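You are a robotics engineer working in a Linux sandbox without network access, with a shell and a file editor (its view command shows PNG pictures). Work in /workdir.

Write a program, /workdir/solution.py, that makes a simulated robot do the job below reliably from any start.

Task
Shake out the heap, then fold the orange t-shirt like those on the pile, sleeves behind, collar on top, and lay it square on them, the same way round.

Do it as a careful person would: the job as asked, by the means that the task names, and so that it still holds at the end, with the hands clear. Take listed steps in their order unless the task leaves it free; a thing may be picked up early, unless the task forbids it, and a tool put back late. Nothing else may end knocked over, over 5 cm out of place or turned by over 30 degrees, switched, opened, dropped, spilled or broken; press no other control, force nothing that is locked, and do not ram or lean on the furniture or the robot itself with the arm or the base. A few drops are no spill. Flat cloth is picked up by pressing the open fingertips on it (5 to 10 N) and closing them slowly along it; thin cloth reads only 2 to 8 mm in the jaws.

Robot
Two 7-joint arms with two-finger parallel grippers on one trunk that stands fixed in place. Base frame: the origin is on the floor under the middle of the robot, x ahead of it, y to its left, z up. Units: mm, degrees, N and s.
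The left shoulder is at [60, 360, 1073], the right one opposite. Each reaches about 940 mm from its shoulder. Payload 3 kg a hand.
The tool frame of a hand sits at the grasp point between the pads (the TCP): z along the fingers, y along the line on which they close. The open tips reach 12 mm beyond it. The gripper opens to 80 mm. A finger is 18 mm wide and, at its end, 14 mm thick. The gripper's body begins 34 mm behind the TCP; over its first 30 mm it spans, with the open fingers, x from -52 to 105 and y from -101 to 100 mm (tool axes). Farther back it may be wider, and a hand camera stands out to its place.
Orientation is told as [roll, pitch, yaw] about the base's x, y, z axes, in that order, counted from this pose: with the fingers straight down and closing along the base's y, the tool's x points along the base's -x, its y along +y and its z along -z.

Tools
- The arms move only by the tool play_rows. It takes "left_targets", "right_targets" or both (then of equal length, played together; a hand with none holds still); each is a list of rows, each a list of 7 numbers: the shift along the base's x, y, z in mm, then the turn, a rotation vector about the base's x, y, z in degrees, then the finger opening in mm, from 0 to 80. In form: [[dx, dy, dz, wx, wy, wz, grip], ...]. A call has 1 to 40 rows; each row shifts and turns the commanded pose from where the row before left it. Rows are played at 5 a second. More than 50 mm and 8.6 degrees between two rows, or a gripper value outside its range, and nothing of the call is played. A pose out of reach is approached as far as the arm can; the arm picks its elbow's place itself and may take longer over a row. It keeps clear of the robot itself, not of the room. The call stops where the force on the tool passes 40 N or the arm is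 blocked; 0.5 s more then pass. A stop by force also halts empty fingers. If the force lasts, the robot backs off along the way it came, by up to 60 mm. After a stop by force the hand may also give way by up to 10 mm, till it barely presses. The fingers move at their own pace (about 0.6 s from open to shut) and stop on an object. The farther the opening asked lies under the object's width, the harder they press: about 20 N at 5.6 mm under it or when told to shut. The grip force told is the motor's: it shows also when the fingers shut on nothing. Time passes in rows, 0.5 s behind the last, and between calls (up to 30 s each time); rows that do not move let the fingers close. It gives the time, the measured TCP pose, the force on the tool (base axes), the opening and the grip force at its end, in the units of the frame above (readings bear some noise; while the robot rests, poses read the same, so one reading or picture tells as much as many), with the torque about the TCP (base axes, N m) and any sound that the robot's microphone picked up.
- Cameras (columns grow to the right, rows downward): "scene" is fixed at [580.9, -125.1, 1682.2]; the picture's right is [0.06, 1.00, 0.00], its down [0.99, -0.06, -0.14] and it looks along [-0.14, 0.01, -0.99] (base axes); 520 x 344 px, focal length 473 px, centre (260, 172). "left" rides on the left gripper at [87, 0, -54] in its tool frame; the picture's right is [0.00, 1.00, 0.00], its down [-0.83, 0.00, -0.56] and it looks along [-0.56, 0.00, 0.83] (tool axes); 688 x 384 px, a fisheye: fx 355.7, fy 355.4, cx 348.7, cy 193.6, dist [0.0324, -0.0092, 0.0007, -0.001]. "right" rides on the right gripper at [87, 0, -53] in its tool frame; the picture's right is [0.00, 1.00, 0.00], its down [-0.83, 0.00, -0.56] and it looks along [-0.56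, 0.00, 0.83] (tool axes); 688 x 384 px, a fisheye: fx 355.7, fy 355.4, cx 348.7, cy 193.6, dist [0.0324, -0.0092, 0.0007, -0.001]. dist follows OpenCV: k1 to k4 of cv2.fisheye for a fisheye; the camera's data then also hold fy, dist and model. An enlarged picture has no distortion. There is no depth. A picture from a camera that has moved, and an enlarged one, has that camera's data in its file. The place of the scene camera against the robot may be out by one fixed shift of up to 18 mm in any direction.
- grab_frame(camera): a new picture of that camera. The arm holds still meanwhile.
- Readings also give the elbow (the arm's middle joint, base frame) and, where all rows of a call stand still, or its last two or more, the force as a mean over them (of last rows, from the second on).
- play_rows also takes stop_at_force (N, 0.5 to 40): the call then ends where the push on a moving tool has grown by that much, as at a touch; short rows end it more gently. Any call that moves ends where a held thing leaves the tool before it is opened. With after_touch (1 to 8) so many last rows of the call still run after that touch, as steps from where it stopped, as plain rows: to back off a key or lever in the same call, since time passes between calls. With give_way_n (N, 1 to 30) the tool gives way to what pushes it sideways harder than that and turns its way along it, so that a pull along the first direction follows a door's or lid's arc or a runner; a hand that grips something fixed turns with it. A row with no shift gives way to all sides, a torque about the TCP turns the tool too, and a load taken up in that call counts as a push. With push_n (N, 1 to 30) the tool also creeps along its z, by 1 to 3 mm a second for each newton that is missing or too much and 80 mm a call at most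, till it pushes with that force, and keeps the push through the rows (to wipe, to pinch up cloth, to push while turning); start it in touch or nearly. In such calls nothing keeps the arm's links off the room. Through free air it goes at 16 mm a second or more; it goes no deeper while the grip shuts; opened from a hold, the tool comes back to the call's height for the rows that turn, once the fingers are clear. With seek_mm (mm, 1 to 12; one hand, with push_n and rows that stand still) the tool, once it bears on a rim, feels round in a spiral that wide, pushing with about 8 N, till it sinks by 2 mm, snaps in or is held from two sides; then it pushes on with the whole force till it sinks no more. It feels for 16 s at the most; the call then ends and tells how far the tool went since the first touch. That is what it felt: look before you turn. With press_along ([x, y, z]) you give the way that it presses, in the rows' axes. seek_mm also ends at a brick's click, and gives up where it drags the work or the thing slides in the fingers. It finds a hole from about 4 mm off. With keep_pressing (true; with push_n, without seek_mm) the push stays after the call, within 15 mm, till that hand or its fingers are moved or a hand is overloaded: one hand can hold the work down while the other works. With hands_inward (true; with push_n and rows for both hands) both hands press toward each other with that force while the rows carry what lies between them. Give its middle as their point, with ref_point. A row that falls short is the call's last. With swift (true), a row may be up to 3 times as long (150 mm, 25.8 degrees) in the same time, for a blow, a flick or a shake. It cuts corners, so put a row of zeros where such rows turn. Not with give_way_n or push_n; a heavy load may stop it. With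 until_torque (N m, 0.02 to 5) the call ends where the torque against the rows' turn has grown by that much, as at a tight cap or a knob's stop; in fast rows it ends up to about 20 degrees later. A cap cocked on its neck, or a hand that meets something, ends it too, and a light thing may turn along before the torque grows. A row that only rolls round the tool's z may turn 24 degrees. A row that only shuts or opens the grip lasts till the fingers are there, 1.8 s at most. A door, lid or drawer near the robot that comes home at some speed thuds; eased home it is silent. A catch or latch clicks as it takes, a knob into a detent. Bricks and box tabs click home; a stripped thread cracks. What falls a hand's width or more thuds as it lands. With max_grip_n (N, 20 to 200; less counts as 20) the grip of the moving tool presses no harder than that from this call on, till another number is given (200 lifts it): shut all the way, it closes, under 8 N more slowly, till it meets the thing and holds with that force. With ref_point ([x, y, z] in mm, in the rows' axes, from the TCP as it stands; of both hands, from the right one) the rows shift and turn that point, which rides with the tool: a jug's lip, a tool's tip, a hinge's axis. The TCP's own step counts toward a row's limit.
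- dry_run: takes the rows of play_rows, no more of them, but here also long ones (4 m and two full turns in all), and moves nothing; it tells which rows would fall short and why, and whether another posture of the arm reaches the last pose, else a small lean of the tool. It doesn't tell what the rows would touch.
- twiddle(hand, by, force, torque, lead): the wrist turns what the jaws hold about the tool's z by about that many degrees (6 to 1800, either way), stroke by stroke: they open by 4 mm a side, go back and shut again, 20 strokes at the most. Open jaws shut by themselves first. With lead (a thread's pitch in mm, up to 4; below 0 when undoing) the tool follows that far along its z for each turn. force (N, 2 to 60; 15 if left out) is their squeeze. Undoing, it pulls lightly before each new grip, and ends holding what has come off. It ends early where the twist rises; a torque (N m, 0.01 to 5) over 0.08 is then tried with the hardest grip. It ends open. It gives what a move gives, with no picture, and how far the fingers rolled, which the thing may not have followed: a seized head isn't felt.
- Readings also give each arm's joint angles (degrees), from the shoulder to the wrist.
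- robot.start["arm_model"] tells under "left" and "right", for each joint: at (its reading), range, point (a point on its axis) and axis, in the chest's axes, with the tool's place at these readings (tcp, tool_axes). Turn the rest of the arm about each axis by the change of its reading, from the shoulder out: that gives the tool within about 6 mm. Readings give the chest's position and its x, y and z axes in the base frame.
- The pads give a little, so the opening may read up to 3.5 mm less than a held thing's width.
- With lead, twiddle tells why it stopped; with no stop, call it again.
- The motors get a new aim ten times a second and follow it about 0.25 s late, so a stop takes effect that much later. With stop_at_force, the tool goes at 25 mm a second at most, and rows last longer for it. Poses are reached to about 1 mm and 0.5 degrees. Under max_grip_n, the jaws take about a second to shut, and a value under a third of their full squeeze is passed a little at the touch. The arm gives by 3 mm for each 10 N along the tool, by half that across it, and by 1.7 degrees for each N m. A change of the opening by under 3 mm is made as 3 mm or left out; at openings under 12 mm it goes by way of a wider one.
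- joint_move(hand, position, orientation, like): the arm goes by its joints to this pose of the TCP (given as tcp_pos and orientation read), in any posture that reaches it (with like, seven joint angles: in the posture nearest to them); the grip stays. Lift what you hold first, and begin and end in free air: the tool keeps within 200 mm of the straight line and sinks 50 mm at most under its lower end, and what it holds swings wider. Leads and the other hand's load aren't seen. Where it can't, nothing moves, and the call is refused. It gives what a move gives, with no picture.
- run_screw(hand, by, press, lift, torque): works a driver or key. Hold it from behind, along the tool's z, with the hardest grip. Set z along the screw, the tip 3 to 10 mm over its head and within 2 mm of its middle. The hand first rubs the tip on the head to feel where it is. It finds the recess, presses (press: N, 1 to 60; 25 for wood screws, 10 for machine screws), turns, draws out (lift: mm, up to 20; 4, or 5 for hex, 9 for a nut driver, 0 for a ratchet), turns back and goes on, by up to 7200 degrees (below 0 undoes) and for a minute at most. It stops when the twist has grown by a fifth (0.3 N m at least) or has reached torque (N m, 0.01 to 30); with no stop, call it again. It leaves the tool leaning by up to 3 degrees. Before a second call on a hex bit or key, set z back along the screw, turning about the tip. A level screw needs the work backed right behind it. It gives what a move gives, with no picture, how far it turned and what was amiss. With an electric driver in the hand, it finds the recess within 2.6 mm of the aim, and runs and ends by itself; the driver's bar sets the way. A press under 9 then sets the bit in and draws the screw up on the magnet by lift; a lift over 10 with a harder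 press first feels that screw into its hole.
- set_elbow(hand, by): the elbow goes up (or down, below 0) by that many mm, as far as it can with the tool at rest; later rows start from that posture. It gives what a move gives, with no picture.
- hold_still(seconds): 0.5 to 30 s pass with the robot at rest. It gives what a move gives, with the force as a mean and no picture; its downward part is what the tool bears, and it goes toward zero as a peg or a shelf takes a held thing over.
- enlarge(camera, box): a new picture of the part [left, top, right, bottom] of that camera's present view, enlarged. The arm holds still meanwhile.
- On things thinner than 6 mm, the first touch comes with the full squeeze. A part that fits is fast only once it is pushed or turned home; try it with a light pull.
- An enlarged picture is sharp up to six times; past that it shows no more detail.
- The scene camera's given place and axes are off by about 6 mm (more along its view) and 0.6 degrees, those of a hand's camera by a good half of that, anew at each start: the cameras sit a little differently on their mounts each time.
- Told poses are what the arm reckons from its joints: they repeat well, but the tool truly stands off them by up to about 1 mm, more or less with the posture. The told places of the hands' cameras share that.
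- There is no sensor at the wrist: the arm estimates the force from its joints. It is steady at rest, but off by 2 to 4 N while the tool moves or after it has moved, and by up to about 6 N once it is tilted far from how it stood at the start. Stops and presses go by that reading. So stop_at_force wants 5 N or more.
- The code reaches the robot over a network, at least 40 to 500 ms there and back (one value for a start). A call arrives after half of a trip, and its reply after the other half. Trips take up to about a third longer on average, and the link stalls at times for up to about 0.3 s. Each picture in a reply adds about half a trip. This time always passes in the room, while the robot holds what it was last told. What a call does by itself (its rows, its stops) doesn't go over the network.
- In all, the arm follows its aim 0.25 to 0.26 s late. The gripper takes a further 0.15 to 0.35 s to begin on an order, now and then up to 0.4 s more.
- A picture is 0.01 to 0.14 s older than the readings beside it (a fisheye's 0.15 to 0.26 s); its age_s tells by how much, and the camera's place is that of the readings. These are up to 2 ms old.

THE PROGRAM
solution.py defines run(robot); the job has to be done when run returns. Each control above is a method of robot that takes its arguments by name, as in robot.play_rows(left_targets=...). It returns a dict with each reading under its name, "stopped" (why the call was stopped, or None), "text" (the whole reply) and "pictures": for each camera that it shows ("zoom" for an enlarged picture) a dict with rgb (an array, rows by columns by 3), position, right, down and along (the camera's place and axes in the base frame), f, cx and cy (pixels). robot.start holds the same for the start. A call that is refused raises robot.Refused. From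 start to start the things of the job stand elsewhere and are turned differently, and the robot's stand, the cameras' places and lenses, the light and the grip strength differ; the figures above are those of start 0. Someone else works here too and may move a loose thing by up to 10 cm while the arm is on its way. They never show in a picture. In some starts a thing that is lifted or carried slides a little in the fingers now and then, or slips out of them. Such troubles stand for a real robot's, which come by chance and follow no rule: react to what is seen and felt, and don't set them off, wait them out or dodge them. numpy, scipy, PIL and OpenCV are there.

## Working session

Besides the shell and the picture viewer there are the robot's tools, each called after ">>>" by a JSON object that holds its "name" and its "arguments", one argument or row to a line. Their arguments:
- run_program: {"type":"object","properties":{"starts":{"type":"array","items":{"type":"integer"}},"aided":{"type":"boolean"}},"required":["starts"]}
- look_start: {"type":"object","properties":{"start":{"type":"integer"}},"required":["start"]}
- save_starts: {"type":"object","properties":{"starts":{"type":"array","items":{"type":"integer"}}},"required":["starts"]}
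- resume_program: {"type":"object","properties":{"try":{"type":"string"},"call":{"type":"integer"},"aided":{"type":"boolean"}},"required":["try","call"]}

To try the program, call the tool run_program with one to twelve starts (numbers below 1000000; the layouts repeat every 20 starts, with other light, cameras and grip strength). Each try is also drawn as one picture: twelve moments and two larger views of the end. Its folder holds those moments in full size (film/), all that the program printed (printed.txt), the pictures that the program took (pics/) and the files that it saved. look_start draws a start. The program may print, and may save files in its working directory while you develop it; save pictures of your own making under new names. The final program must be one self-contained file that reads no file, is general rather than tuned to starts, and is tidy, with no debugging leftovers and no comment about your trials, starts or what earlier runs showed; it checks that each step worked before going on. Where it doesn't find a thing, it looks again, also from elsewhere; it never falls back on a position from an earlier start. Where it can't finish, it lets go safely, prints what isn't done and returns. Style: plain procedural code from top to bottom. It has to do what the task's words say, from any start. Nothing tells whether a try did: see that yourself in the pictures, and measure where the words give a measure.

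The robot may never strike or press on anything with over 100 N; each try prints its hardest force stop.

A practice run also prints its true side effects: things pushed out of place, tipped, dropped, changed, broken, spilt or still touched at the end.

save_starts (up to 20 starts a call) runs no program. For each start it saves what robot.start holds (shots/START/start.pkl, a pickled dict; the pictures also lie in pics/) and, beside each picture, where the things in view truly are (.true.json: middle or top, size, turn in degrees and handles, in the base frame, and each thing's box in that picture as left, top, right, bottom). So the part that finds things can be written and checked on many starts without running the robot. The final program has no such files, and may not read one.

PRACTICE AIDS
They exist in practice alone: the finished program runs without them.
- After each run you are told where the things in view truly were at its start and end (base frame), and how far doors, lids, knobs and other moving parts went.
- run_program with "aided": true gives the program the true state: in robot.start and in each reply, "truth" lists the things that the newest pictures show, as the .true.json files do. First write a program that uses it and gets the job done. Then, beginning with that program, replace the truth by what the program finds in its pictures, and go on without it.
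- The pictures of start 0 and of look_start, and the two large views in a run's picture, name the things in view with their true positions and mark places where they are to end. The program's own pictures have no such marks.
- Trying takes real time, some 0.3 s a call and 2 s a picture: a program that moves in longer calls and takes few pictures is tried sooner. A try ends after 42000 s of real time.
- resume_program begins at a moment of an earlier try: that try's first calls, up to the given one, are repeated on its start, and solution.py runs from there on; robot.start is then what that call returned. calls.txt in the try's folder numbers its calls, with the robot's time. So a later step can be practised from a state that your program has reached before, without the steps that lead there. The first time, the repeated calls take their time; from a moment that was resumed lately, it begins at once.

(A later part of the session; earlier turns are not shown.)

View /tmp/m.png

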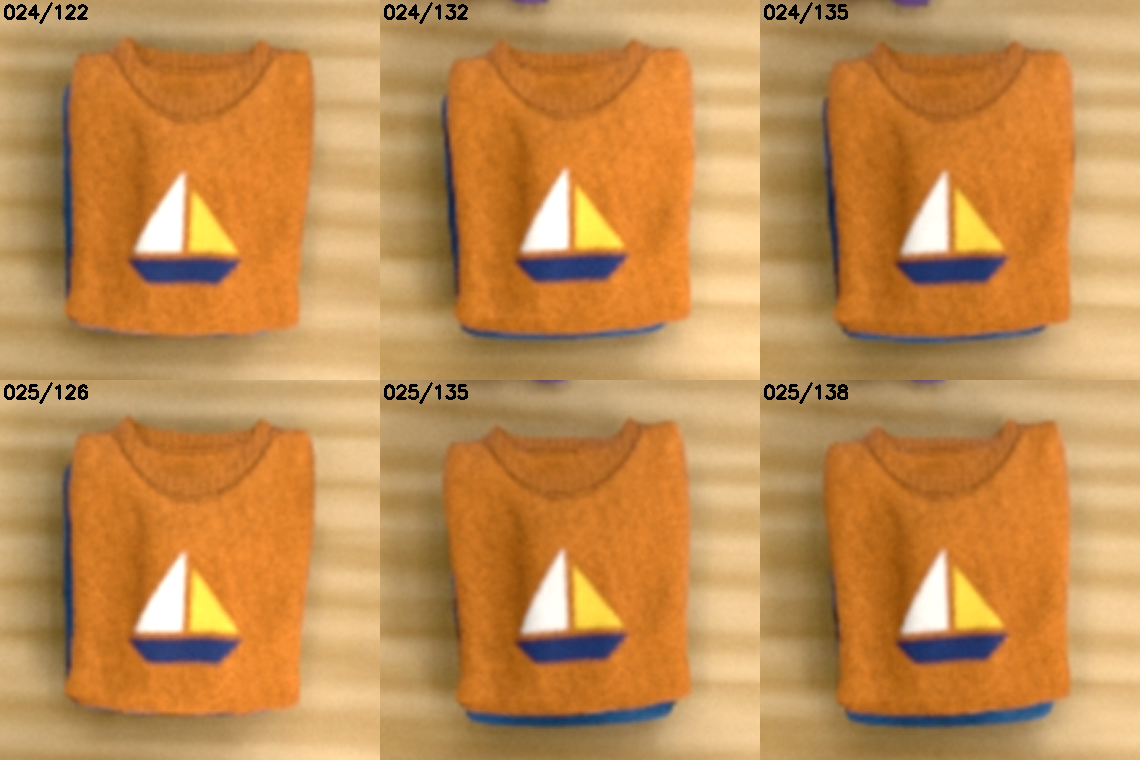

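```bash
cd /workdir; diff dev/final_024.py dev/final.py; wc -l dev/final.py; ls
```

```text
813c813
<         spot = (x, y) + (aside + share * slip) * heading(turn) + (rig['size'][1] / 2 + 12 + lean / 15 + off) * outward
---
>         spot = (x, y) + (aside + share * slip) * heading(turn) + (rig['size'][1] / 2 + 12 - lean / 15 + off) * outward
818,819c818,823
<     glide(*[stop(share, 0, 9 + 7 * share) for share in np.linspace(0, 1, 5)], step=22)
<     glide(stop(1, 30, 18), stop(1, 45, 190))
---
>     try:
>         glide(*[stop(share, 0, 9 + 7 * share) for share in np.linspace(0, 1, 5)], step=22, stop_at_force=25)
>     except Setback as setback:
>         print('%.0f s: the pile is not pushed all the way, since %s' % (rig['clock'], setback))
>     back = side * heading(goal[2] + 90)
>     glide(*[{'left': (hands['left']['pose'] + (*(off * back), up, 0, 0, 0), 80.0)} for off, up in ((30, 2), (45, 175))])
850c854
<     for attempt in range(4):
---
>     for attempt in range(5):
853c857
<         if attempt == 3 or unit((home - rig['place'])[:2]) @ heading(rig['place'][2] + 90) < 0.5:
---
>         if attempt == 4 or unit((home - rig['place'])[:2]) @ heading(rig['place'][2] + 90) < 0.5:
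955c959,960
<     uncovered = blue_on_table(picture, height) & shrunk(~hull_of(shirt['mask']), 11)
---
>     around = ~hull_of(shirt['mask'])
>     uncovered = blue_on_table(picture, height) & shrunk(around, 11) & ~shrunk(around, 22)
1015 dev/final.py
__pycache__
dev
pics
runs
shots
solution.py
start0
```

```bash
cd /workdir; sed -n 790,875p dev/final.py; sed -n 940,1015p dev/final.py
```

```text
        return rig['place']
    raise Setback('the pile was not found')


def within_reach(pile):
    """The nearest place to the pile's right where both hands can lay the shirt on it."""
    turn = pile[2] - np.clip(pile[2] - 5, 0, 25)
    spots = pile[:2] + np.outer(np.arange(0, 300, 5), heading((pile[2] + turn) / 2 - 110))
    right_hand = spots + 115 * heading(turn) - 60 * heading(turn + 90)
    return vec(*spots[np.argmax(distance(right_hand, vec(60, -360)) < 885)], turn)


def slide_pile(pile, goal, lean):
    """Pushes the pile sideways with both fingertips of the left hand; leaning, the hand stays clear of a shirt on top."""
    way, shift = heading(pile[2]), (goal - pile)[:2]
    side = -np.sign(shift @ across(way))
    slip = 0.25 * (shift @ heading((pile[2] + goal[2]) / 2))
    aside = np.clip(-94 * unit(shift) @ way, -30, 30)

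    def stop(share, off, height):
        x, y, turn = pile + share * (goal - pile)
        outward = side * heading(turn + 90)
        yaw = wrap(bearing(outward), 360, -90) if lean else wrap(bearing(outward), 180, -20)
        spot = (x, y) + (aside + share * slip) * heading(turn) + (rig['size'][1] / 2 + 12 - lean / 15 + off) * outward
        return {'left': at('left', spot, height, yaw, 80.0, -lean * outward)}

    glide(stop(0, 45, 190), stop(0, 30, 60))
    glide(stop(0, 30, 9), stop_at_force=15)
    try:
        glide(*[stop(share, 0, 9 + 7 * share) for share in np.linspace(0, 1, 5)], step=22, stop_at_force=25)
    except Setback as setback:
        print('%.0f s: the pile is not pushed all the way, since %s' % (rig['clock'], setback))
    back = side * heading(goal[2] + 90)
    glide(*[{'left': (hands['left']['pose'] + (*(off * back), up, 0, 0, 0), 80.0)} for off, up in ((30, 2), (45, 175))])


def draw_pile_near():
    """Finds the pile, feels how high it is and slides it to where both hands reach over it."""
    pile = locate_pile(rig.get('place', (600, 420)))
    rig['pile'] = feel('left', pile[:2], 80, 5)
    pile = locate_pile(pile)
    rig.setdefault('home', pile)
    for _ in range(4):
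        goal = within_reach(pile)
        if distance(goal[:2], pile[:2]) < 22:
            return pile
        slide_pile(pile, goal, 0)
        pile = locate_pile(goal)
    raise Setback('the pile could not be slid within reach')


def top_of_pile(place):
    """The place of whichever shirt lies uppermost on the pile, which is expected at the given place."""
    picture = view_near(place)
    try:
        middle, collar = find_pile(picture, rig['table'] + rig['pile'] - 6)[:2]
    except Setback:
        middle, collar = box_of(find_shirt(picture, rig['table'] + rig['pile'] + 18)['mask'], heading(place[2]))[:2]
    return vec(*middle, bearing(collar))


def push_pile_home():
    """Pushes the pile back to where it lay, with whatever lies on it."""
    home = rig.get('home')
    for attempt in range(5):
        if home is None or distance(rig['place'][:2], home[:2]) < (28 if attempt else 12):
            return
        if attempt == 4 or unit((home - rig['place'])[:2]) @ heading(rig['place'][2] + 90) < 0.5:
            break
        before = top_of_pile(rig['place'])
        try:
            slide_pile(rig['place'], home, 45)
        except Setback as setback:
            recover(setback)
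        rig['place'] = rig['place'] + top_of_pile(home) - before
    if distance(rig['place'][:2], home[:2]) > 40:
        raise Setback('the pile is not back in its place')


def clear_pile():
    """Moves the shirt back to the middle of the table if it lies on or by the pile."""
    for attempt in range(5):
        points = places(look(20)['mask'])
        if distance(points, rig['place'][:2]).min() > 150:
            return locate_pile(rig['place'])
        try:
def pat_down(pile):
    """Presses the folded shirt lightly with the open fingertips, from its crease to its collar."""
    def over(ahead, height):
        return {'left': at('left', pile[:2] + ahead * heading(pile[2]), rig['pile'] + height, pile[2], 80.0)}

    stand_by({'left': at('left', pile[:2] - 80 * heading(pile[2]), 260, pile[2], 80.0)})
    for ahead in (-80, -15, 50):
        glide(over(ahead, 65), over(ahead, 45))
        glide(over(ahead, 18), step=9)
        glide(over(ahead, 65), step=24)
    glide(over(50, 140))


def flaws_on_pile():
    """What is amiss with the folded shirt, held against the pile's place and size."""
    pile, way = rig['place'], heading(rig['place'][2])
    picture, height = view_near(pile), rig['table'] + rig['pile'] + 18
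    shirt = find_shirt(picture, height)
    fold = measure_fold(shirt, way)
    around = ~hull_of(shirt['mask'])
    uncovered = blue_on_table(picture, height) & shrunk(around, 11) & ~shrunk(around, 22)
    excess = vec(fold['length'], fold['width']) - rig['size']
    low, high = np.percentile((places(shirt['mask']) - pile[:2]) @ np.array([way, across(way)]).T, [0.3, 99.7], axis=0)
    overhang = np.array([high, -low]) - rig['size'] / 2
    axis = fold['middle'] + np.outer(np.linspace(-0.45, 0.4, 18), fold['length'] * fold['collar'])
    flanks = [[distance(end_of(shirt['mask'], start, side * across(fold['collar'])), start) for start in axis] for side in (1, -1)]
    checks = {'its size is not that of the pile': np.abs(excess).max() < 25,
              'its edges are not over those of the pile': overhang.min() > -17 and overhang.max() < 23 and area_of(uncovered) < 800,
              'it lies askew': abs(wrap(bearing(fold['collar']) - pile[2])) < 7,
              'it is not square': fold['fill'] > 0.885,
              'a part of it sticks out': (np.max(flanks, axis=1) - np.median(flanks, axis=1)).max() < 15,
              'it is not smooth': fold['wrinkles'] < 6 and fold['distortion'] < 3.5,
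              'its collar is not in the middle on top': fold['print'][0] < -10 and abs(fold['print'][1]) < 22 and abs(fold['neck']) < 19}
    return [flaw for flaw, passed in checks.items() if not passed]


def lay_on_pile(shirt, strip):
    """Folds the strip onto the pile and gives what is amiss then."""
    try:
        fold_in_half(shirt['mask'], strip, draw_pile_near())
        pat_down(rig['place'])
        return flaws_on_pile()
    except Setback as setback:
        recover(setback)
        return ['it is not folded onto the pile']


def run(robot):
    rig.clear()
    rig.update(robot=robot, clock=0.0, nod=0.0, table=740.0, pile=40.0)  # both heights are rough till they are felt
    note(robot.start)
    for hand in hands.values():
        hand['grip'] = 80.0
    flaws = ['it is not folded']
    try:
        rig['table'] += min(feel('right', (600, -380), 40, -38), feel('left', (600, 170), 40, -38))
        while flaws and rig['clock'] < LAST_ROUND:
            if 'home' in rig:
                print('%.0f s: folding again, since %s' % (rig['clock'], ' and '.join(flaws)))
                clear_pile()
                flaws = ['it is not folded']
                push_pile_home()
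            flaws = lay_on_pile(*make_strip())
            if not flaws:
                push_pile_home()
                flaws = flaws_on_pile()
    except Setback as setback:
        flaws.append(str(setback))
        recover(setback)
    try:
        push_pile_home()
        stand_by({})
    except Setback as setback:
        flaws.append(str(setback))
        recover(setback)
    print('Not done with the shirt: %s.' % '; '.join(flaws) if flaws else 'The shirt lies folded on the pile.')
```

```bash
cd /workdir; sed -n 1,260p dev/final.py
```

```text
"""Shakes out the orange t-shirt, folds it like those on the pile and lays it on them.

The folds are made by hanging the shirt from both hands and laying it down again:
first its sides go under, which leaves a strip, then the strip is laid double on the pile.
Where the right hand cannot reach over the pile, the pile is slid nearer and pushed back afterwards.
Units are mm, degrees, N and s.
"""
import cv2
import numpy as np
from scipy.ndimage import binary_fill_holes
from scipy.optimize import minimize
from scipy.spatial.transform import Rotation

SIDE = {'left': 1.0, 'right': -1.0}
OTHER = {'left': 'right', 'right': 'left'}

# Plan views: cell [i, j] shows the table at x = CORNER[0] + i * CELL, y = CORNER[1] + j * CELL.
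CELL = 2.0
CORNER = np.array([340.0, -490.0])
CELLS = (330, 590)

# The flat shirt: u across it from its middle, v along it from the hem.
HALF_OUTLINE = [(160, 0), (160, 240), (195, 227), (253, 314), (140, 386), (54, 432), (30, 420)]
OUTLINE = np.array(HALF_OUTLINE + [(-u, v) for u, v in HALF_OUTLINE[::-1]], float)
HEM_CORNER, SHOULDER, SLEEVE_TIP, NECK, PRINT = np.array([(160, 0), (128, 392), (253, 314), (0, 425), (0, 272)], float)
LENGTH = 432.0

# The folds. Cloth rolls round a fold, so the lines lie a little outside the edges that they give.
WIDTH = 182.0
FOLD = np.array([93.0, 411.0])  # u of the side fold that is held, and v where it meets the shoulder
FAR_FOLD = (113.0, 103.0)  # u of the other side fold, at the shoulder and at the hem
CREASE = 208.0  # v of the fold across
STAGGER = np.array([6.0, -9.0])  # from the middle of the pile's top shirt to that of the whole pile: along it, across it

# The hands.
TIP = 12.0  # from the TCP to the fingertips
SWIFT = 90.0  # length of a row with empty hands
NOD = 15.0  # inward lean that keeps the wrists apart when the hands work side by side
ROLL = 24.0  # further inward lean that keeps the side folds shut while the strip hangs
PITCH = {'left': 8.0, 'right': 28.0}  # forward lean over the pile

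MIDDLE = np.array([630.0, -90.0])  # of the area where both hands work
MOST_LAYS = 4  # how often the shirt is laid flat before it is shaken out afresh
LAST_ROUND = 1300.0  # no new round is begun after this time
TIME_LIMIT = 1900.0

rig = {}
hands = {'left': {}, 'right': {}}


class Setback(Exception):
    """A step did not work; the text says which."""


def vec(*values):
    return np.array(values, float)


def unit(v):
    return v / max(np.linalg.norm(v), 1e-9)


def distance(a, b):
    return np.linalg.norm(a - b, axis=-1)


def heading(degrees):
    return vec(np.cos(np.radians(degrees)), np.sin(np.radians(degrees)))


def bearing(v):
    return float(np.degrees(np.arctan2(v[1], v[0])))


def across(v):
    return vec(-v[1], v[0])


def wrap(degrees, period=360.0, middle=0.0):
    return (degrees - middle + period / 2) % period - period / 2 + middle


# ---------------------------------------------------------------- reading pictures

def plan_view(picture, height):
    """A hand camera's picture as seen from straight above, for things at that height, and which cells it covers."""
    i, j = np.indices(CELLS)
    rays = np.dstack([CORNER[0] + i * CELL, CORNER[1] + j * CELL, np.full(CELLS, height)]) - picture['position']
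    x, y, z = (rays @ np.array(picture[axis]) for axis in ('right', 'down', 'along'))
    radius = np.hypot(x, y) + 1e-9
    angle = np.arctan2(radius, z)
    scale = angle * (1 + sum(k * angle ** (2 * n + 2) for n, k in enumerate(picture['dist']))) / radius
    column = (picture['cx'] + picture['f'] * x * scale).astype(np.float32)
    row = (picture['cy'] + picture['fy'] * y * scale).astype(np.float32)
    rgb = picture['rgb']
    covered = (z > 0) & (column > 0) & (row > 0) & (column < rgb.shape[1] - 1) & (row < rgb.shape[0] - 1)
    return cv2.remap(rgb, column, row, cv2.INTER_LINEAR).astype(np.float32), covered


def tints(plan, covered):
    """Log ratios red/green and green/blue, each counted from the bare wood's."""
    logs = np.log(cv2.GaussianBlur(plan, (0, 0), 0.8) + 6)
    red, yellow = logs[..., 0] - logs[..., 1], logs[..., 1] - logs[..., 2]
    warm = covered & (red > 0.04) & (yellow > 0.12) & (plan[..., 0] > 70)
    if warm.sum() < 500:
        raise Setback('the table is not in view')
    wood = warm & (red < np.percentile(red[warm], 25) + 0.1)
    return [(layer - np.median(layer[wood])) * covered for layer in (red, yellow)]


def places(mask):
    return np.argwhere(mask) * CELL + CORNER


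def area_of(mask):
    return mask.sum() * CELL ** 2


def shrunk(mask, cells):
    return cv2.erode(mask.astype(np.uint8), np.ones((2 * cells + 1,) * 2, np.uint8)) > 0


def hull_of(mask):
    canvas = np.zeros(CELLS, np.uint8)
    if mask.any():
        cv2.fillConvexPoly(canvas, cv2.convexHull(np.argwhere(mask)[:, ::-1].copy()), 1)
    return canvas > 0


def largest_patch(mask):
    mask = cv2.morphologyEx(mask.astype(np.uint8), cv2.MORPH_OPEN, np.ones((3, 3), np.uint8))
    count, labels, stats, _ = cv2.connectedComponentsWithStats(mask)
    if count < 2:
        return np.zeros(mask.shape, bool)
    return binary_fill_holes(labels == 1 + np.argmax(stats[1:, cv2.CC_STAT_AREA]))


def box_of(mask, along):
    """Middle, lengthwise direction (the one nearest to along), length and width of the mask's box."""
    points = places(mask).astype(np.float32)
    turn = wrap(cv2.minAreaRect(points)[2], 90, bearing(along))
    axes = np.array([heading(turn), across(heading(turn))])
    low, high = np.percentile(points @ axes.T, [0.3, 99.7], axis=0)
    return (low + high) / 2 @ axes, axes[0], *(high - low + 3)


def end_of(mask, start, outward, within=400):
    """Where a line from the start leaves the mask."""
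    offsets = places(mask) - start
    ahead = (offsets @ outward)[np.abs(offsets @ across(outward)) < 4]
    return start + outward * ahead[ahead < within].max(initial=0)


def tip_toward(mask, score, radius=45):
    """The point of the mask that scores highest, the more pointed the better, and the way into the cloth from it."""
    points = places(mask)
    crowded = cv2.GaussianBlur(mask.astype(np.float32), (0, 0), 24 / CELL)[mask]
    tip = points[np.argmax(score(points) - 150 * crowded)]
    return tip, unit(points[distance(points, tip) < radius].mean(0) - tip)


def find_shirt(picture, height):
    """The cells that the orange shirt covers, those of its print, and how bright each cell is."""
    plan, covered = plan_view(picture, height)
    red, yellow = tints(plan, covered)
    red = red + 0.12 * ((plan[..., 0] > 247) & (yellow > 0.1))  # overexposed cloth shows by its lack of blue
    mask = largest_patch((red > 0.15) & (yellow > -0.1) & (plan[..., 0] > 40))
    if area_of(mask) < 8000:
        raise Setback('the orange shirt is not in view')
    return {'mask': mask, 'print': shrunk(mask, 4) & covered & (red < 0.08), 'light': np.log(plan[..., 0] + 6)}


def blue_on_table(picture, height):
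    plan, covered = plan_view(picture, height)
    red, yellow = tints(plan, covered)
    wood = covered & (red > -0.2) & (red < 0.1) & (np.abs(yellow) < 0.18)
    table = hull_of(largest_patch(shrunk(wood & (plan[..., 0] > 0.55 * np.median(plan[wood, 0])), 2)))
    return table & (red < -0.35) & (yellow < -0.45)


def find_pile(picture, height):
    """Middle, collar direction, length and width of the blue shirt on top of the pile."""
    blue = blue_on_table(picture, height)
    mask = largest_patch(blue)
    printed = shrunk(mask & ~blue, 1)
    if area_of(mask) < 25000 or printed.sum() < 30:
        raise Setback('the pile is not in view')
    return box_of(mask, places(mask).mean(0) - places(printed).mean(0))


def measure_fold(shirt, collar):
    """Box of a strip or a folded shirt, how well it fills it, where its print and neck lie in it and how wrinkled it is."""
    mask = shirt['mask']
    middle, collar, length, width = box_of(mask, collar)
    lie = flat_lie(middle + (length / 2 - LENGTH + 260) * collar, bearing(collar) - 90)
    top, distortion = match_part(mask, lie, 1, (-72, 72, 390, 460))
    shown = area_of(shirt['print']) > 1500
    printed = (places(shirt['print']).mean(0) - middle) @ np.array([collar, across(collar)]).T if shown else vec(np.inf, np.inf)
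    plain = shrunk(mask, 5) & shrunk(~hull_of(shirt['print']), 4)
    plain[plain] = (places(plain) - middle) @ collar < length / 2 - 65
    weight = plain.astype(np.float32)
    fine, coarse = (cv2.GaussianBlur(shirt['light'] * weight, (0, 0), blur)[plain] / cv2.GaussianBlur(weight, (0, 0), blur)[plain]
                    for blur in (1.5, 8))
    return {'middle': middle, 'collar': collar, 'length': length, 'width': width, 'fill': area_of(mask) / (length * width),
            'lie': lie, 'neck': (on_table(top, NECK) - middle) @ across(collar), 'distortion': distortion,
            'print': printed, 'wrinkles': 100 * np.std(fine - coarse) if plain.any() else np.inf}


# ---------------------------------------------------------------- how the shirt lies
# A lie is (x, y, turn, fold direction, fold offset): the flat shirt, folded over once at most, set on the table.

def cut(polygon, normal, offset):
    """The part of the polygon where point @ normal <= offset."""
    depth = polygon @ normal - offset
    kept = []
    for k in range(len(polygon)):
        if (depth[k - 1] < 0) != (depth[k] < 0):
            kept.append(polygon[k] + (polygon[k - 1] - polygon[k]) * depth[k] / (depth[k] - depth[k - 1]))
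        if depth[k] < 0:
            kept.append(polygon[k])
    return np.array(kept).reshape(-1, 2)


def flat_lie(spot, turn):
    return vec(*spot, turn, 0, 400)


def on_table(lie, points):
    """Where points of the flat shirt are in that lie."""
    along, normal = heading(lie[2]), heading(lie[3])
    beyond = np.maximum(points @ normal - lie[4], 0)
    folded = points - np.multiply.outer(2 * beyond - np.minimum(beyond, 8), normal)
    return lie[:2] + (folded - (0, 260)) @ np.array([along, across(along)])


def silhouette(lie):
    canvas = np.zeros(CELLS, np.uint8)
    normal = heading(lie[3])
    for piece in (cut(OUTLINE, normal, lie[4]), cut(OUTLINE, -normal, -lie[4])):
        if len(piece) > 2:
            cells = (on_table(lie, piece) - CORNER) / CELL
            cv2.fillPoly(canvas, [np.int32(cells[:, ::-1] * 16)], 1, shift=4)
    return canvas


def lies_around(mask):
    """Lies that cover about as much as the mask and have the same middle."""
    middle = places(mask).mean(0)
    folds = [(0, 400)] + [(way, 230 * heading(way)[1] + out) for way in range(0, 360, 15) for out in (10, 45, 80, 120, 160)]
    lies = []
    for way, offset in folds:
        shape = silhouette(vec(670, 100, 0, way, offset)) > 0
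        if abs(shape.sum() / mask.sum() - 1.04) < 0.12 or offset == 400:
            u, v = places(shape).mean(0) - (670, 100)
            lies += [vec(*(middle - u * heading(turn) - v * heading(turn + 90)), turn, way, offset) for turn in range(0, 360, 10)]
    return lies


def fit_lie(mask):
    """The lie whose silhouette matches the mask best, and the share of the area that it leaves unmatched."""
```

```bash
cd /workdir; sed -n 260,560p dev/final.py
```

```text
    """The lie whose silhouette matches the mask best, and the share of the area that it leaves unmatched."""
    seen, cells = mask.astype(np.uint8), mask.sum()

    def misfit(lie):
        return cv2.countNonZero(cv2.bitwise_xor(silhouette(lie), seen)) / cells

    results = []
    for lie in sorted(lies_around(mask), key=misfit)[:8]:
        for size in (1.0, 0.4):
            simplex = np.vstack([lie, lie + size * np.diag([20, 20, 6, 6, 20])])
            lie = minimize(misfit, lie, method='Nelder-Mead', options={'initial_simplex': simplex, 'maxfev': 220}).x
        results.append((lie, misfit(lie)))
    return min(results, key=lambda result: result[1])


def match_part(mask, lie, side, window):
    """Shifts and turns a flat lie till its outline within the window (u from, u to, v from, v to) follows the mask's.

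    Gives that lie and how far the two outlines lie apart on average."""
    u, v = np.meshgrid(np.arange(window[0], window[1], CELL) * side, np.arange(window[2], window[3], CELL))
    points = np.c_[u.ravel(), v.ravel()]
    shape = np.zeros(u.shape, np.uint8)
    cv2.fillPoly(shape, [np.int32((OUTLINE - window[::2]) / CELL * 16)], 255, shift=4)
    border = np.count_nonzero(cv2.Canny(shape, 50, 100))
    pivot, seen = points.mean(0), mask.astype(np.float32)
    anchor = on_table(flat_lie(lie[:2], lie[2]), pivot)

    def moved(change):
        turn = lie[2] + change[2]
        return flat_lie(anchor + change[:2] - on_table(flat_lie((0, 0), turn), pivot), turn)

    def apart(change):
        cells = ((on_table(moved(change), points) - CORNER) / CELL).astype(np.float32).reshape(*u.shape, 2)
        return np.abs(cv2.remap(seen, cells[..., 1], cells[..., 0], cv2.INTER_LINEAR) - shape / 255).sum() * CELL / border

    simplex = np.vstack([np.zeros(3), np.diag([12, 12, 5])])
    best = minimize(apart, np.zeros(3), method='Nelder-Mead', options={'initial_simplex': simplex, 'xatol': 0.3, 'fatol': 0.02})
    return moved(best.x), best.fun


def fold_line(mask, lie, side):
    """Where one side's fold meets the shoulder and the hem, and how unsure that is: under 1 if that side lies flat."""
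    whole, apart = match_part(mask, lie, side, (-70, 290, -40, 470))
    top, top_apart = match_part(mask, whole, side, (-70, 170, 350, 470))
    hem, hem_apart = match_part(mask, whole, side, (50, 200, -40, 130))
    ends = on_table(top, FOLD * (side, 1)), on_table(hem, FOLD * (side, 0))
    return ends, max(apart / 11, top_apart / 2.8, hem_apart / 3.3, (FOLD[1] - distance(*ends)) / 38, abs(top[2] - hem[2]) / 15)


def lies_free(lie, point):
    """Whether no distant part of the shirt lies on or under this point of it."""
    normal = heading(lie[3])
    beyond = point @ normal - lie[4]
    twin = point - 2 * beyond * normal
    return abs(beyond) < 45 or cv2.pointPolygonTest(OUTLINE.astype(np.float32), tuple(map(float, twin)), True) < -15


def front_is_up(shirt, lie):
    """Whether the part of the shirt that is not folded over lies front up, going by the print."""
    shows = (distance(places(shirt['print']), on_table(lie, PRINT)) < 75).sum() > 6
    return shows != (PRINT @ heading(lie[3]) > lie[4])


# ---------------------------------------------------------------- moving
# A pose is (x, y, z, yaw, lean x, lean y): fingers down, turned by yaw, their tips leaning that way.
# A waypoint is (pose, finger opening), with None to keep the opening.

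def tool(pose):
    return Rotation.from_rotvec([pose[5], -pose[4], 0], degrees=True) * Rotation.from_euler('z', pose[3], degrees=True)


def from_shoulder(name, position):
    return position[:3] - vec(60, SIDE[name] * 360, 1073)


def note(reply):
    """Keeps the readings of a reply."""
    for name, hand in hands.items():
        if name + '_tcp_pos' in reply:
            position, orientation = vec(*reply[name + '_tcp_pos']), list(reply[name + '_orientation'])
            turn = Rotation.from_euler('xyz', orientation, degrees=True)
            fingers = turn.apply([0, 0, -1])
            lean = unit(fingers[:2]) * np.degrees(np.arccos(min(-fingers[2], 1)))
            yaw = bearing((tool(vec(0, 0, 0, 0, *lean)).inv() * turn).apply([1, 0, 0]))
            yaw = wrap(yaw, 360, bearing(from_shoulder(name, position)) - SIDE[name] * 45)
            hand.update(pose=vec(*position, yaw, *lean), orientation=orientation,
                        gap=reply[name + '_finger_gap'], joints=reply[name + '_joint angles'])
    rig['clock'] = reply.get('clock', rig['clock'])
    return reply


def call(control, **arguments):
    try:
        return note(getattr(rig['robot'], control)(**arguments))
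    except rig['robot'].Refused as refusal:
        raise Setback('%s was refused: %s' % (control, refusal))


def spot_of(name):
    return hands[name]['pose'][:2]


def yaw_of(name):
    return hands[name]['pose'][3]


def span():
    return distance(spot_of('left'), spot_of('right'))


def swing_to(direction):
    """By how much the line from the right hand to the left has to turn to point that way."""
    return wrap(direction - bearing(spot_of('left') - spot_of('right')))


def within_arm(name, pose):
    """The pose, with the fingertips leaning outward by as much more as the arm needs to reach it with ease."""
    out = from_shoulder(name, pose)
    leans = pose[4:] + np.outer(np.arange(0, 51), unit(out[:2]))
    angle = np.radians(np.linalg.norm(leans, axis=1))
    along = np.c_[np.radians(leans) * np.sinc(angle / np.pi)[:, None], -np.cos(angle)] @ out
    stretch = np.hypot(along - 207, np.sqrt(out @ out - along ** 2) - 88)  # from the shoulder to the wrist
    body_height = pose[2] + 34 * np.cos(angle) - 108 * np.sin(angle) - rig['table']
    stretch[1:][body_height[1:] < 5] = np.inf
    return vec(*pose[:4], *leans[np.argmax(stretch <= max(stretch.min(), 698))])


def at(name, spot, height, yaw=None, grip=None, lean=(0.0, 0.0)):
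    """A waypoint with the fingertips at that height over a spot of the table."""
    yaw = yaw_of(name) if yaw is None else yaw
    return within_arm(name, vec(*spot, rig['table'] + TIP + height, yaw, *(lean + rig['nod'] * heading(yaw)))), grip


def raised(name, by):
    return hands[name]['pose'] + (0, 0, by, 0, 0, 0), None


def parked(name):
    return at(name, (680, SIDE[name] * 440), 330, yaw=0.0, grip=80.0)


def viewpoint(name):
    return vec(525, SIDE[name] * 70, rig['table'] + 560, 0, -13, 0), 80.0


def play(rows, **options):
    """Plays equally many rows with each hand that is given some."""
    for first in range(0, max(map(len, rows.values())), 40):
        part = {name: [[float(x) for x in row] for row in rows[name][first:first + 40]] for name in rows}
        reply = call('play_rows', **{name + '_targets': part[name] for name in part}, **options)
        for name in part:
            hands[name]['grip'] = part[name][-1][6]
        if reply['stopped']:
            raise Setback('a move was stopped: %s' % reply['stopped'])


def glide(*stops, step=48.0, **options):
    """Goes through the stops in straight lines. A stop gives each moving hand its waypoint."""
    now = {name: (hand['pose'], hand['grip']) for name, hand in hands.items() if any(name in stop for stop in stops)}
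    rows = {name: [] for name in now}
    swift = step > 50
    for stop in stops:
        moves = [stop[name][0] - now[name][0] for name in stop]
        count = int(max(max(np.linalg.norm(m[:3]) / step, np.linalg.norm(m[3:]) / (14 if swift else 7.6)) for m in moves)) + 1
        for name in now:
            pose, grip = stop.get(name, now[name])
            grip = now[name][1] if grip is None else grip
            poses = np.linspace(now[name][0], pose, count + 1)
            rows[name] += [[*(b - a)[:3], *(tool(b) * tool(a).inv()).as_rotvec(degrees=True), grip] for a, b in zip(poses, poses[1:])]
            rows[name] += [[0] * 6 + [grip]] * swift
            now[name] = pose, grip
    play(rows, **options, **({'swift': True} if swift else {}))
    if any(distance(hands[name]['pose'][:3], now[name][0][:3]) > 35 for name in now):
        raise Setback('a hand did not get where it was to go')


def stand_by(stop):
    """Takes the empty hands to the given waypoints or out of the way, and sets an arm right whose elbow has wandered."""
    rig['nod'] = 0.0
    glide({name: stop.get(name) or parked(name) for name in hands}, step=SWIFT)
    for name, hand in hands.items():
        if abs(hand['joints'][2]) > 45:
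            azimuth = bearing(from_shoulder(name, hand['pose']))
            like = [-SIDE[name] * azimuth, 15, 0, hand['joints'][3], 0, hand['joints'][5], SIDE[name] * (yaw_of(name) - azimuth)]
            try:
                call('joint_move', hand=name, position=hand['pose'][:3].tolist(), orientation=hand['orientation'], like=like)
            except Setback:
                continue
    call('hold_still', seconds=0.5)


def picture_from(name):
    return call('grab_frame', camera=name)['pictures'][name]


def view_from_above(name):
    stand_by({name: viewpoint(name)})
    return picture_from(name)


def view_near(spot):
    """A closer picture of a spot on the left side of the table."""
    stand_by({'left': (vec(np.clip(spot[0] + 10, 480, 615), np.clip(spot[1] - 10, 150, 600), rig['table'] + 420, 0, -30, 0), 80.0)})
    return picture_from('left')


def look(height):
    """The shirt on the table, by the right hand's camera or else by the left's."""
    try:
        return find_shirt(view_from_above('right'), rig['table'] + height)
    except Setback:
        return find_shirt(view_from_above('left'), rig['table'] + height)


def feel(name, spot, highest, lowest):
    """Lowers a hand over a spot till its fingertips touch, and gives the height over the table of what they met."""
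    above = {name: at(name, spot, highest, 0.0, 80.0)}
    glide({name: at(name, spot, 250, 0.0, 80.0)}, above, step=SWIFT)
    try:
        glide({name: at(name, spot, lowest)}, step=2, stop_at_force=6)
    except Setback:
        height = hands[name]['pose'][2] - TIP - 2 - rig['table']
        glide(above)
        return height
    raise Setback('the %s hand felt nothing beneath it' % name)


# ---------------------------------------------------------------- handling cloth
# A grasp is (tip, inward): a point of the shirt's outline and the way into the cloth from it.

def holds(name):
    return hands[name]['grip'] == 0 and hands[name]['gap'] > 0.8


def check_hold(names):
    for name in names:
        if not holds(name):
            raise Setback('the %s hand holds no cloth' % name)


def touch_down(name, spot, yaw, level):
    """The pose just over the cloth at a spot, with both fingertips as level as the reach allows."""
    pose = at(name, spot, level + 15, yaw)[0]
    needed = np.linalg.norm(pose[4:])
    if needed and not rig['nod']:
        outward = pose[4:] / needed
        sideways = heading(wrap(yaw, 180, bearing(outward)))
        nod = sideways * min(needed / max(sideways @ outward, 0.1), 14)
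        pose[4:] = nod + max(needed - nod @ outward, 0) * outward
    return pose


def press_and_close(grasps, yaws, inset, gap, force, level):
    """Presses the open fingertips on the cloth, closes them slowly along it and lifts a little."""
    down = {name: (touch_down(name, tip + inset * inward, wrap(bearing(inward), 180, yaws[name]), level), gap)
            for name, (tip, inward) in grasps.items()}
    if any(distance(down[name][0][:2], spot_of(name)) > 40 for name in down):
        glide({name: (down[name][0] + (0, 0, 100, 0, 0, 0), gap) for name in down}, step=48 if rig['nod'] else SWIFT)
    glide(down)
    openings = np.r_[[gap] * 2 * (force - 7), np.linspace(gap, 0, int(gap / 5.5) + 1), 0, 0]  # a firmer press takes longer to build up
    try:
        play({name: [[*(inward * (-1) ** k), 0, 0, 0, 0, opening] for k, opening in enumerate(openings)]
              for name, (tip, inward) in grasps.items()}, push_n=force)
    except Setback:
        play({name: [[0] * 7] * 2 for name in grasps})
    play({name: [[0, 0, 8, 0, 0, 0, 0], [0, 0, 10, 0, 0, 0, 0]] for name in grasps})
    for name in grasps:
        hands[name].update(inset=inset, ridge=gap / 2 - 4)  # ridge: the cloth gathered from each side


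def pinch(grasps, inset, gap, swing=0.0, level=0.0, thickness=0.8, force=7):
    """Picks up cloth, again and deeper with a hand that has less than that thickness between its fingers.

    The hands are set so that they can turn by swing afterwards."""
    if len(grasps) == 2 and distance(grasps['left'][0], grasps['right'][0]) < 280:
        raise Setback('there is no room for both hands')
    yaws = {name: -SIDE[name] * 50 - swing / 2 for name in grasps}
    press_and_close(grasps, yaws, inset, gap, force, level)
    for deeper, force in ((4, 9), (12, 10)):
        missed = {name: grasps[name] for name in grasps if hands[name]['gap'] <= thickness}
        gap = min(gap + 20, 80.0)
        if missed:
            play({name: [[0, 0, 5, 0, 0, 0, gap]] * 3 for name in missed})
            press_and_close(missed, yaws, inset + deeper, gap, force, level)
    check_hold(grasps)


def shake(names, whip=0.0):
    there_and_back = [[35, -whip, -60, 0, 0, 0, 0], [-35, whip, 60, 0, 0, 0, 0]]
    play({name: there_and_back * 2 + [[0] * 7] * 3 for name in names}, swift=True)
    check_hold(names)


def let_go(names, gap=40.0):
    glide(*[{name: (within_arm(name, raised(name, up)[0]), gap) for name in names} for up in (0, 10, 35, 125)])


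def carry_to_middle(names):
    shift = MIDDLE - np.mean([spot_of(name) for name in names], axis=0)
    glide(*[{name: at(name, spot_of(name) + share * shift, height) for name in names} for share, height in ((0, 450), (1, 450), (1, 90))])
```

```bash
cd /workdir; sed -n 560,790p dev/final.py; sed -n 875,940p dev/final.py
```

```text
def set_down():
    """Lays whatever the hands hold on the table and leaves them open above it."""
    holding = [name for name in hands if holds(name)]
    empty = [name for name in hands if name not in holding]
    low = [name for name in empty if hands[name]['grip'] == 0 or hands[name]['pose'][2] < rig['table'] + 200]
    if low:
        let_go(low)
    if empty:
        glide({name: parked(name) for name in empty})
    if holding and max(hands[name]['pose'][2] for name in holding) > rig['table'] + 45:
        carry_to_middle(holding)
    if holding:
        let_go(holding)


def recover(setback):
    """Tells what went wrong and frees the hands."""
    print('%.0f s: %s' % (rig['clock'], setback))
    for attempt in (set_down, set_down, lambda: let_go(hands)):
        try:
            return attempt()
        except Setback:
            continue


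# ---------------------------------------------------------------- shaking out

def first_end(mask, corner, failures):
    """The grasp by which the right hand lifts the shirt to shake it out: at the given corner of the hem, if one is known."""
    middle = places(mask).mean(0) + 40 * min(failures, 2) * heading(140 * failures)
    variances, axes = np.linalg.eigh(np.cov(places(mask).T))

    def score(points):
        if corner is not None:
            merit = -0.5 * distance(points, corner)
        elif variances[1] > 85 ** 2:  # drawn out but still rolled up: it opens only when it hangs from its side
            merit = np.abs((points - middle) @ axes) @ (0.5, -0.3)
        else:
            merit = 0.3 * distance(points, middle)
        too_far = np.maximum(distance(points, vec(60, -360)) - 780, 0)
        too_near = np.maximum(430 - points[:, 0], 0) + np.maximum(-470 - points[:, 1], 0)
        return merit - 3 * (too_far + too_near)

    return tip_toward(mask, score)


def shake_out(tip, inward, regrasp, whip):
    """Takes the shirt by two opposite ends, shakes it and lays it down. With regrasp, the end given is not kept as one of them."""
    for long_enough in (np.inf if regrasp else 450, 438, 400):
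        # Hung from one end and drawn out on the table, the shirt shows its far end.
        pinch({'right': (tip, inward)}, 22.0, 44.0)
        glide({'right': at('right', spot_of('right'), 250)}, {'right': at('right', (470, 190), 570, yaw=0.0)})
        shake(['right'], whip)
        glide({'right': at('right', (770, -425), 45), 'left': viewpoint('left')})
        check_hold(['right'])
        mask = find_shirt(picture_from('left'), rig['table'] + 8)['mask']
        tip, inward = tip_toward(mask, lambda points: distance(points, spot_of('right')))
        if distance(tip, spot_of('right')) > long_enough:
            break
        let_go(['right'])
        glide({'left': parked('left'), 'right': at('right', (spot_of('right') + tip) / 2, 170)}, step=SWIFT)
    else:
        raise Setback('the shirt does not hang out to its full length')
    pinch({'left': (tip, inward)}, 22.0, 44.0, swing=-25)
    half = span() / 2 + 5
    yaws = {name: yaw_of(name) + swing_to(90) for name in hands}

    def pair(x, height, slack=0.0):
        return {name: at(name, (x, SIDE[name] * (half - slack) - 20), height, yaws[name]) for name in hands}

    glide({name: at(name, spot_of(name), 150) for name in hands}, pair(700, 420))
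    shake(hands)
    glide(pair(875, 370), pair(875, 330), pair(505, 30), pair(475, 10, 4))
    check_hold(hands)
    let_go(hands)


def side_grasps(mask, lie, side, hem, shoulder):
    """Grasps near two points of one side, at the hem and at the shoulder, set on the outline as it is seen."""
    corner = on_table(lie, hem * (side, 1))
    outward = unit(corner - on_table(lie, (hem + (-40, 40)) * (side, 1)))
    hem_grasp = tip_toward(mask, lambda points: (points - corner) @ outward - 0.4 * distance(points, corner), 40)
    top = on_table(lie, shoulder * (side, 1))
    upward = unit(top - on_table(lie, shoulder * (side, 1) - (0, 20)))
    edge = end_of(mask, top - 60 * upward, upward, 100)
    if distance(edge, top) < 35 or (edge - top) @ upward < 0:
        top = edge
    shoulder_hand = 'left' if top[1] > hem_grasp[0][1] else 'right'
    return {OTHER[shoulder_hand]: hem_grasp, shoulder_hand: (top, -upward)}, shoulder_hand


def lay_flat(shirt, lie, side, hem=HEM_CORNER, shoulder=SHOULDER):
    """Hangs the shirt from one side, shakes it and lays it down front up."""
    grasps, shoulder_hand = side_grasps(shirt['mask'], lie, side, hem, shoulder)
    away = side * SIDE[shoulder_hand] * (1 if front_is_up(shirt, lie) else -1)
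    pinch(grasps, 23.0, 58.0, swing=wrap(90 - bearing(grasps['left'][0] - grasps['right'][0])))
    swing, half = swing_to(90), np.clip(span() + 12, 345, 390) / 2
    hanging = shoulder[0] + SLEEVE_TIP[0] - 18
    yaws = {name: yaw_of(name) + swing for name in hands}
    middle = (spot_of('left') + spot_of('right')) / 2

    def pair(x, height):
        return {name: at(name, (x, SIDE[name] * half - 35), height, yaws[name]) for name in hands}

    first, last = (375, 845) if away > 0 else (890, 440)
    glide({name: at(name, middle + SIDE[name] * span() / 2 * heading(90 - swing / 2), 220, yaws[name] - swing / 2) for name in hands},
          pair(630 - away * 130, hanging + 70))
    shake(hands)
    glide(pair(first, hanging + 40), pair(last - away * 60, 45), pair(last, 14))
    check_hold(hands)
    let_go(hands)


# ---------------------------------------------------------------- folding the sides under

def fold_sides(ends, side, trim):
    """Hangs the shirt from the line between the ends and lays it down with both sides underneath, narrower by trim.

    Gives its collar's way."""
    collar = unit(ends[0] - ends[1])
    collar_hand = 'left' if collar[1] > 0 else 'right'
    sense = SIDE[collar_hand]
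    goal = heading(sense * 60)
    grasps = {collar_hand: (ends[0], -collar), OTHER[collar_hand]: (ends[1], collar)}
    pinch(grasps, 24.0, 70.0, swing=wrap(bearing(goal) - bearing(collar)), thickness=2.7)  # both the front and the back
    half = max(span() + 6, FOLD[1] - sum(hand['inset'] for hand in hands.values())) / 2
    yaws = {name: yaw_of(name) + swing_to(bearing(sense * goal)) for name in hands}
    forward = side * across(goal)
    edge = MIDDLE + (5 - 15 * forward[0], -5) - 10 * goal - (WIDTH / 2 - 8) * forward

    def path(name):
        """Forward till the far side lies on the table, then back over it."""
        held = FOLD[0] - hands[name]['ridge']
        hanging, top = held + SLEEVE_TIP[0], held + FAR_FOLD[name != collar_hand] - trim
        first = 2 * top - hanging - 15
        steps = (first, hanging + 70), (first, hanging + 25), (top + 25, top - 16), (top - 15, top - 16), (25, 26), (0, 14)
        return [at(name, edge + ahead * forward + SIDE[name] * sense * half * goal, height, yaws[name]) for ahead, height in steps]

    stops = [{'left': left, 'right': right} for left, right in zip(path('left'), path('right'))]
    glide({name: at(name, spot_of(name) + 60 * side * across(collar), 200) for name in hands}, stops[0])
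    shake(hands)
    glide(*stops[1:], step=36)
    check_hold(hands)
    let_go(hands, 30.0)
    return goal


def strip_is_neat(strip, rejected):
    """The more strips have been rejected, the less is asked of the next."""
    return (strip['length'] > 410 and abs(strip['width'] - WIDTH) < 13 + rejected and strip['fill'] > 0.93 - 0.005 * rejected
            and abs(strip['neck']) < 13 + rejected and strip['distortion'] < 2.8 + 0.2 * rejected
            and abs(strip['print'][1]) < 18 + rejected)


def open_strip(shirt, strip):
    """Lays a strip flat again, holding it by one long edge."""
    middle, collar = strip['middle'], strip['collar']
    side = -np.sign(collar[1])
    outward = -side * across(collar)
    hem, shoulder = (distance(end_of(shirt['mask'], start, outward), start) for start in (middle - 190 * collar, middle + 160 * collar))
    lay_flat(shirt, strip['lie'], side, vec(hem, 0), vec(shoulder - 22, 412))


def work_on(shirt, lays, failures, trim):
    """Does the next thing that brings the shirt nearer to a strip; lays is how often it was laid flat since it was shaken out.

    Gives the new count, and the collar's way if the sides are now folded."""
    mask = shirt['mask']
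    lie, misfit = fit_lie(mask)
    spread = misfit < 0.24 and failures < 2
    if spread and 0 < lays <= MOST_LAYS and front_is_up(shirt, lie):
        (line, doubt), side = min([(fold_line(mask, lie, side), side) for side in (1, -1)], key=lambda found: found[0][1])
        if doubt < 0.9 + 0.1 * lays:
            return lays, fold_sides(line, side, trim)
    ends = {side: (on_table(lie, HEM_CORNER * (side, 1)), on_table(lie, SHOULDER * (side, 1))) for side in (1, -1)}
    hems = [side for side in ends if spread and lies_free(lie, vec(145 * side, 15))]
    sides = [side for side in hems if lies_free(lie, vec(128 * side, 368)) and distance(*ends[side]) > 285]
    if sides and lays < (MOST_LAYS if misfit < 0.09 else 2):
        if lays:
            side = min(sides, key=lambda side: fold_line(mask, lie, side)[1])
        else:
            side = max(sides, key=lambda side: abs(ends[side][0][1] - ends[side][1][1]) + distance(*ends[side]))
        lay_flat(shirt, lie, side)
        return lays + 1, None
    # If laying it flat did not help, its front and back may have shifted, and then the hem's corners are false ones.
    corner = min((ends[side][0] for side in hems), key=lambda spot: spot[1], default=None)
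    shake_out(*first_end(mask, corner, failures), regrasp=lays > 1, whip=45 * min(failures, 2))
    return 0, None


def make_strip():
    """Shakes the shirt out and folds its sides under till that is neat. Gives the shirt as seen and the strip's measures."""
    collar, lays, rejected, failures, trim = None, 0, 0, 0, 0.0
    while failures < 7 and rig['clock'] < TIME_LIMIT:
        try:
            shirt = look(8 if collar is None else 12)
            strip = None if collar is None else measure_fold(shirt, collar)
            collar = None
            if strip and strip_is_neat(strip, rejected):
                return shirt, strip
            if strip and strip['length'] > 385 and strip['width'] < 260:
                rejected += 1
                lays = 1 if rejected % 3 else MOST_LAYS + 1
                if strip['fill'] > 0.91:
                    trim = np.clip(trim + 0.5 * (strip['width'] - WIDTH), -5, 14)
                open_strip(shirt, strip)
            else:
                lays, collar = work_on(shirt, lays, failures, trim)
            failures = 0
        except Setback as setback:
            failures += 1
            recover(setback)
    raise Setback('its sides could not be folded neatly')


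# ---------------------------------------------------------------- the pile
# A place of the pile is (x, y, direction of the collar).

def locate_pile(spot):
    """Looks for the pile at a spot, then all along the left side of the table, and notes its place and size."""
    for view in (spot, (480, 560), (615, 560), (480, 220), (615, 220)):
        try:
            middle, collar, *size = find_pile(view_near(view), rig['table'] + rig['pile'] - 6)
            if distance(middle, vec(*view[:2])) > 110:
                middle, collar, *size = find_pile(view_near(middle), rig['table'] + rig['pile'] - 6)
        except Setback:
            continue
        rig.update(place=vec(*(middle + STAGGER @ (collar, across(collar))), bearing(collar)), size=vec(*size))
        return rig['place']
        try:
            points = places(shrunk(find_shirt(view_near(points.mean(0)), rig['table'] + rig['pile'])['mask'], 12))
            spot = min(points, key=lambda point: distance(point, rig['place'][:2] + 15 * attempt * heading(140 * attempt)), default=rig['place'][:2])
            pinch({'left': (spot, heading(-50))}, 0.0, 70.0, level=rig['pile'] + 5, force=9)
            carry_to_middle(['left'])
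            let_go(['left'])
        except Setback as setback:
            recover(setback)
    raise Setback('the shirt could not be taken off the pile')


# ---------------------------------------------------------------- folding in half

def pinch_edges(grasps, yaws):
    """Pinches through both layers of the strip's edges. A hand that gets only the upper one smooths it back and tries again."""
    press_and_close(grasps, yaws, 27.0, 64.0, 9, 0.0)
    for inset, gap in ((27.0, 68.0), (31.0, 80.0)):
        missed = {name: grasps[name] for name in grasps if hands[name]['gap'] < 5.1}
        if missed:
            play({name: [[0, 0, -8, 0, 0, 0, 0]] * 2 for name in missed})
            play({name: [[0] * 6 + [opening] for opening in np.linspace(0, 66, 13)] for name in missed}, push_n=6)
            play({name: [[0, 0, 8, 0, 0, 0, gap]] * 3 for name in missed})
            press_and_close(missed, yaws, inset, gap, 10, 0.0)
    check_hold(grasps)


def fold_in_half(mask, strip, pile):
    """Lifts the strip by the middle of both its edges and lays it double on the pile, collar on top."""
    collar, way = strip['collar'], heading(pile[2])
    crease = strip['middle'] + (CREASE - strip['length'] / 2) * collar
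    outward = {name: SIDE[name] * across(collar) for name in hands}
    grasps = {name: (end_of(mask, crease, outward[name]), -outward[name]) for name in hands}
    yaws = {name: bearing(collar) - SIDE[name] * 90 for name in hands}
    rig['nod'] = NOD
    glide({name: at(name, grasps[name][0] + 90 * outward[name], 200, yaws[name], 44.0) for name in hands})
    pinch_edges(grasps, yaws)
    half, crease = span() / 2 + 2, (spot_of('left') + spot_of('right')) / 2
    swing = wrap(bearing(way) - bearing(collar))

    def lifted(share):
        """That share of the turn toward the pile's direction is made."""
        return {name: at(name, crease + SIDE[name] * half * heading(bearing(collar) + 90 + share * swing), 200 + 110 * min(3 * share, 1),
                         yaws[name] + share * swing, lean=ROLL * heading(yaws[name] + share * swing)) for name in hands}

    def draped(share, lift=0.0):
        """That share of the cloth still hangs, the rest lies on the pile."""
        stop = {}
        roll = np.interp(share, (0, 0.5), (15, ROLL))
        for name, hand in hands.items():
            hanging = share * (LENGTH - CREASE - 4 - hand['ridge'])
            spot = pile[:2] + (1.03 * hanging + hand['ridge'] - 113) * way + SIDE[name] * half * across(way)
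            lean = PITCH[name] * way + roll * heading(yaws[name] + swing)
            stop[name] = at(name, spot, rig['pile'] + lift + np.hypot(hanging, 18), yaws[name] + swing, lean=lean)
        return stop

    glide(*[lifted(share) for share in np.linspace(0, 1, 4)], step=35)
    glide(draped(1, 45), step=40)
    call('hold_still', seconds=1.2)
    check_hold(hands)
    glide(*[draped(share) for share in np.linspace(1, 0, 9)], step=34)
    check_hold(hands)
    let_go(hands, 34.0)
    glide({name: at(name, spot_of(name) + SIDE[name] * 110 * heading(65), 260) for name in hands})


def pat_down(pile):
```

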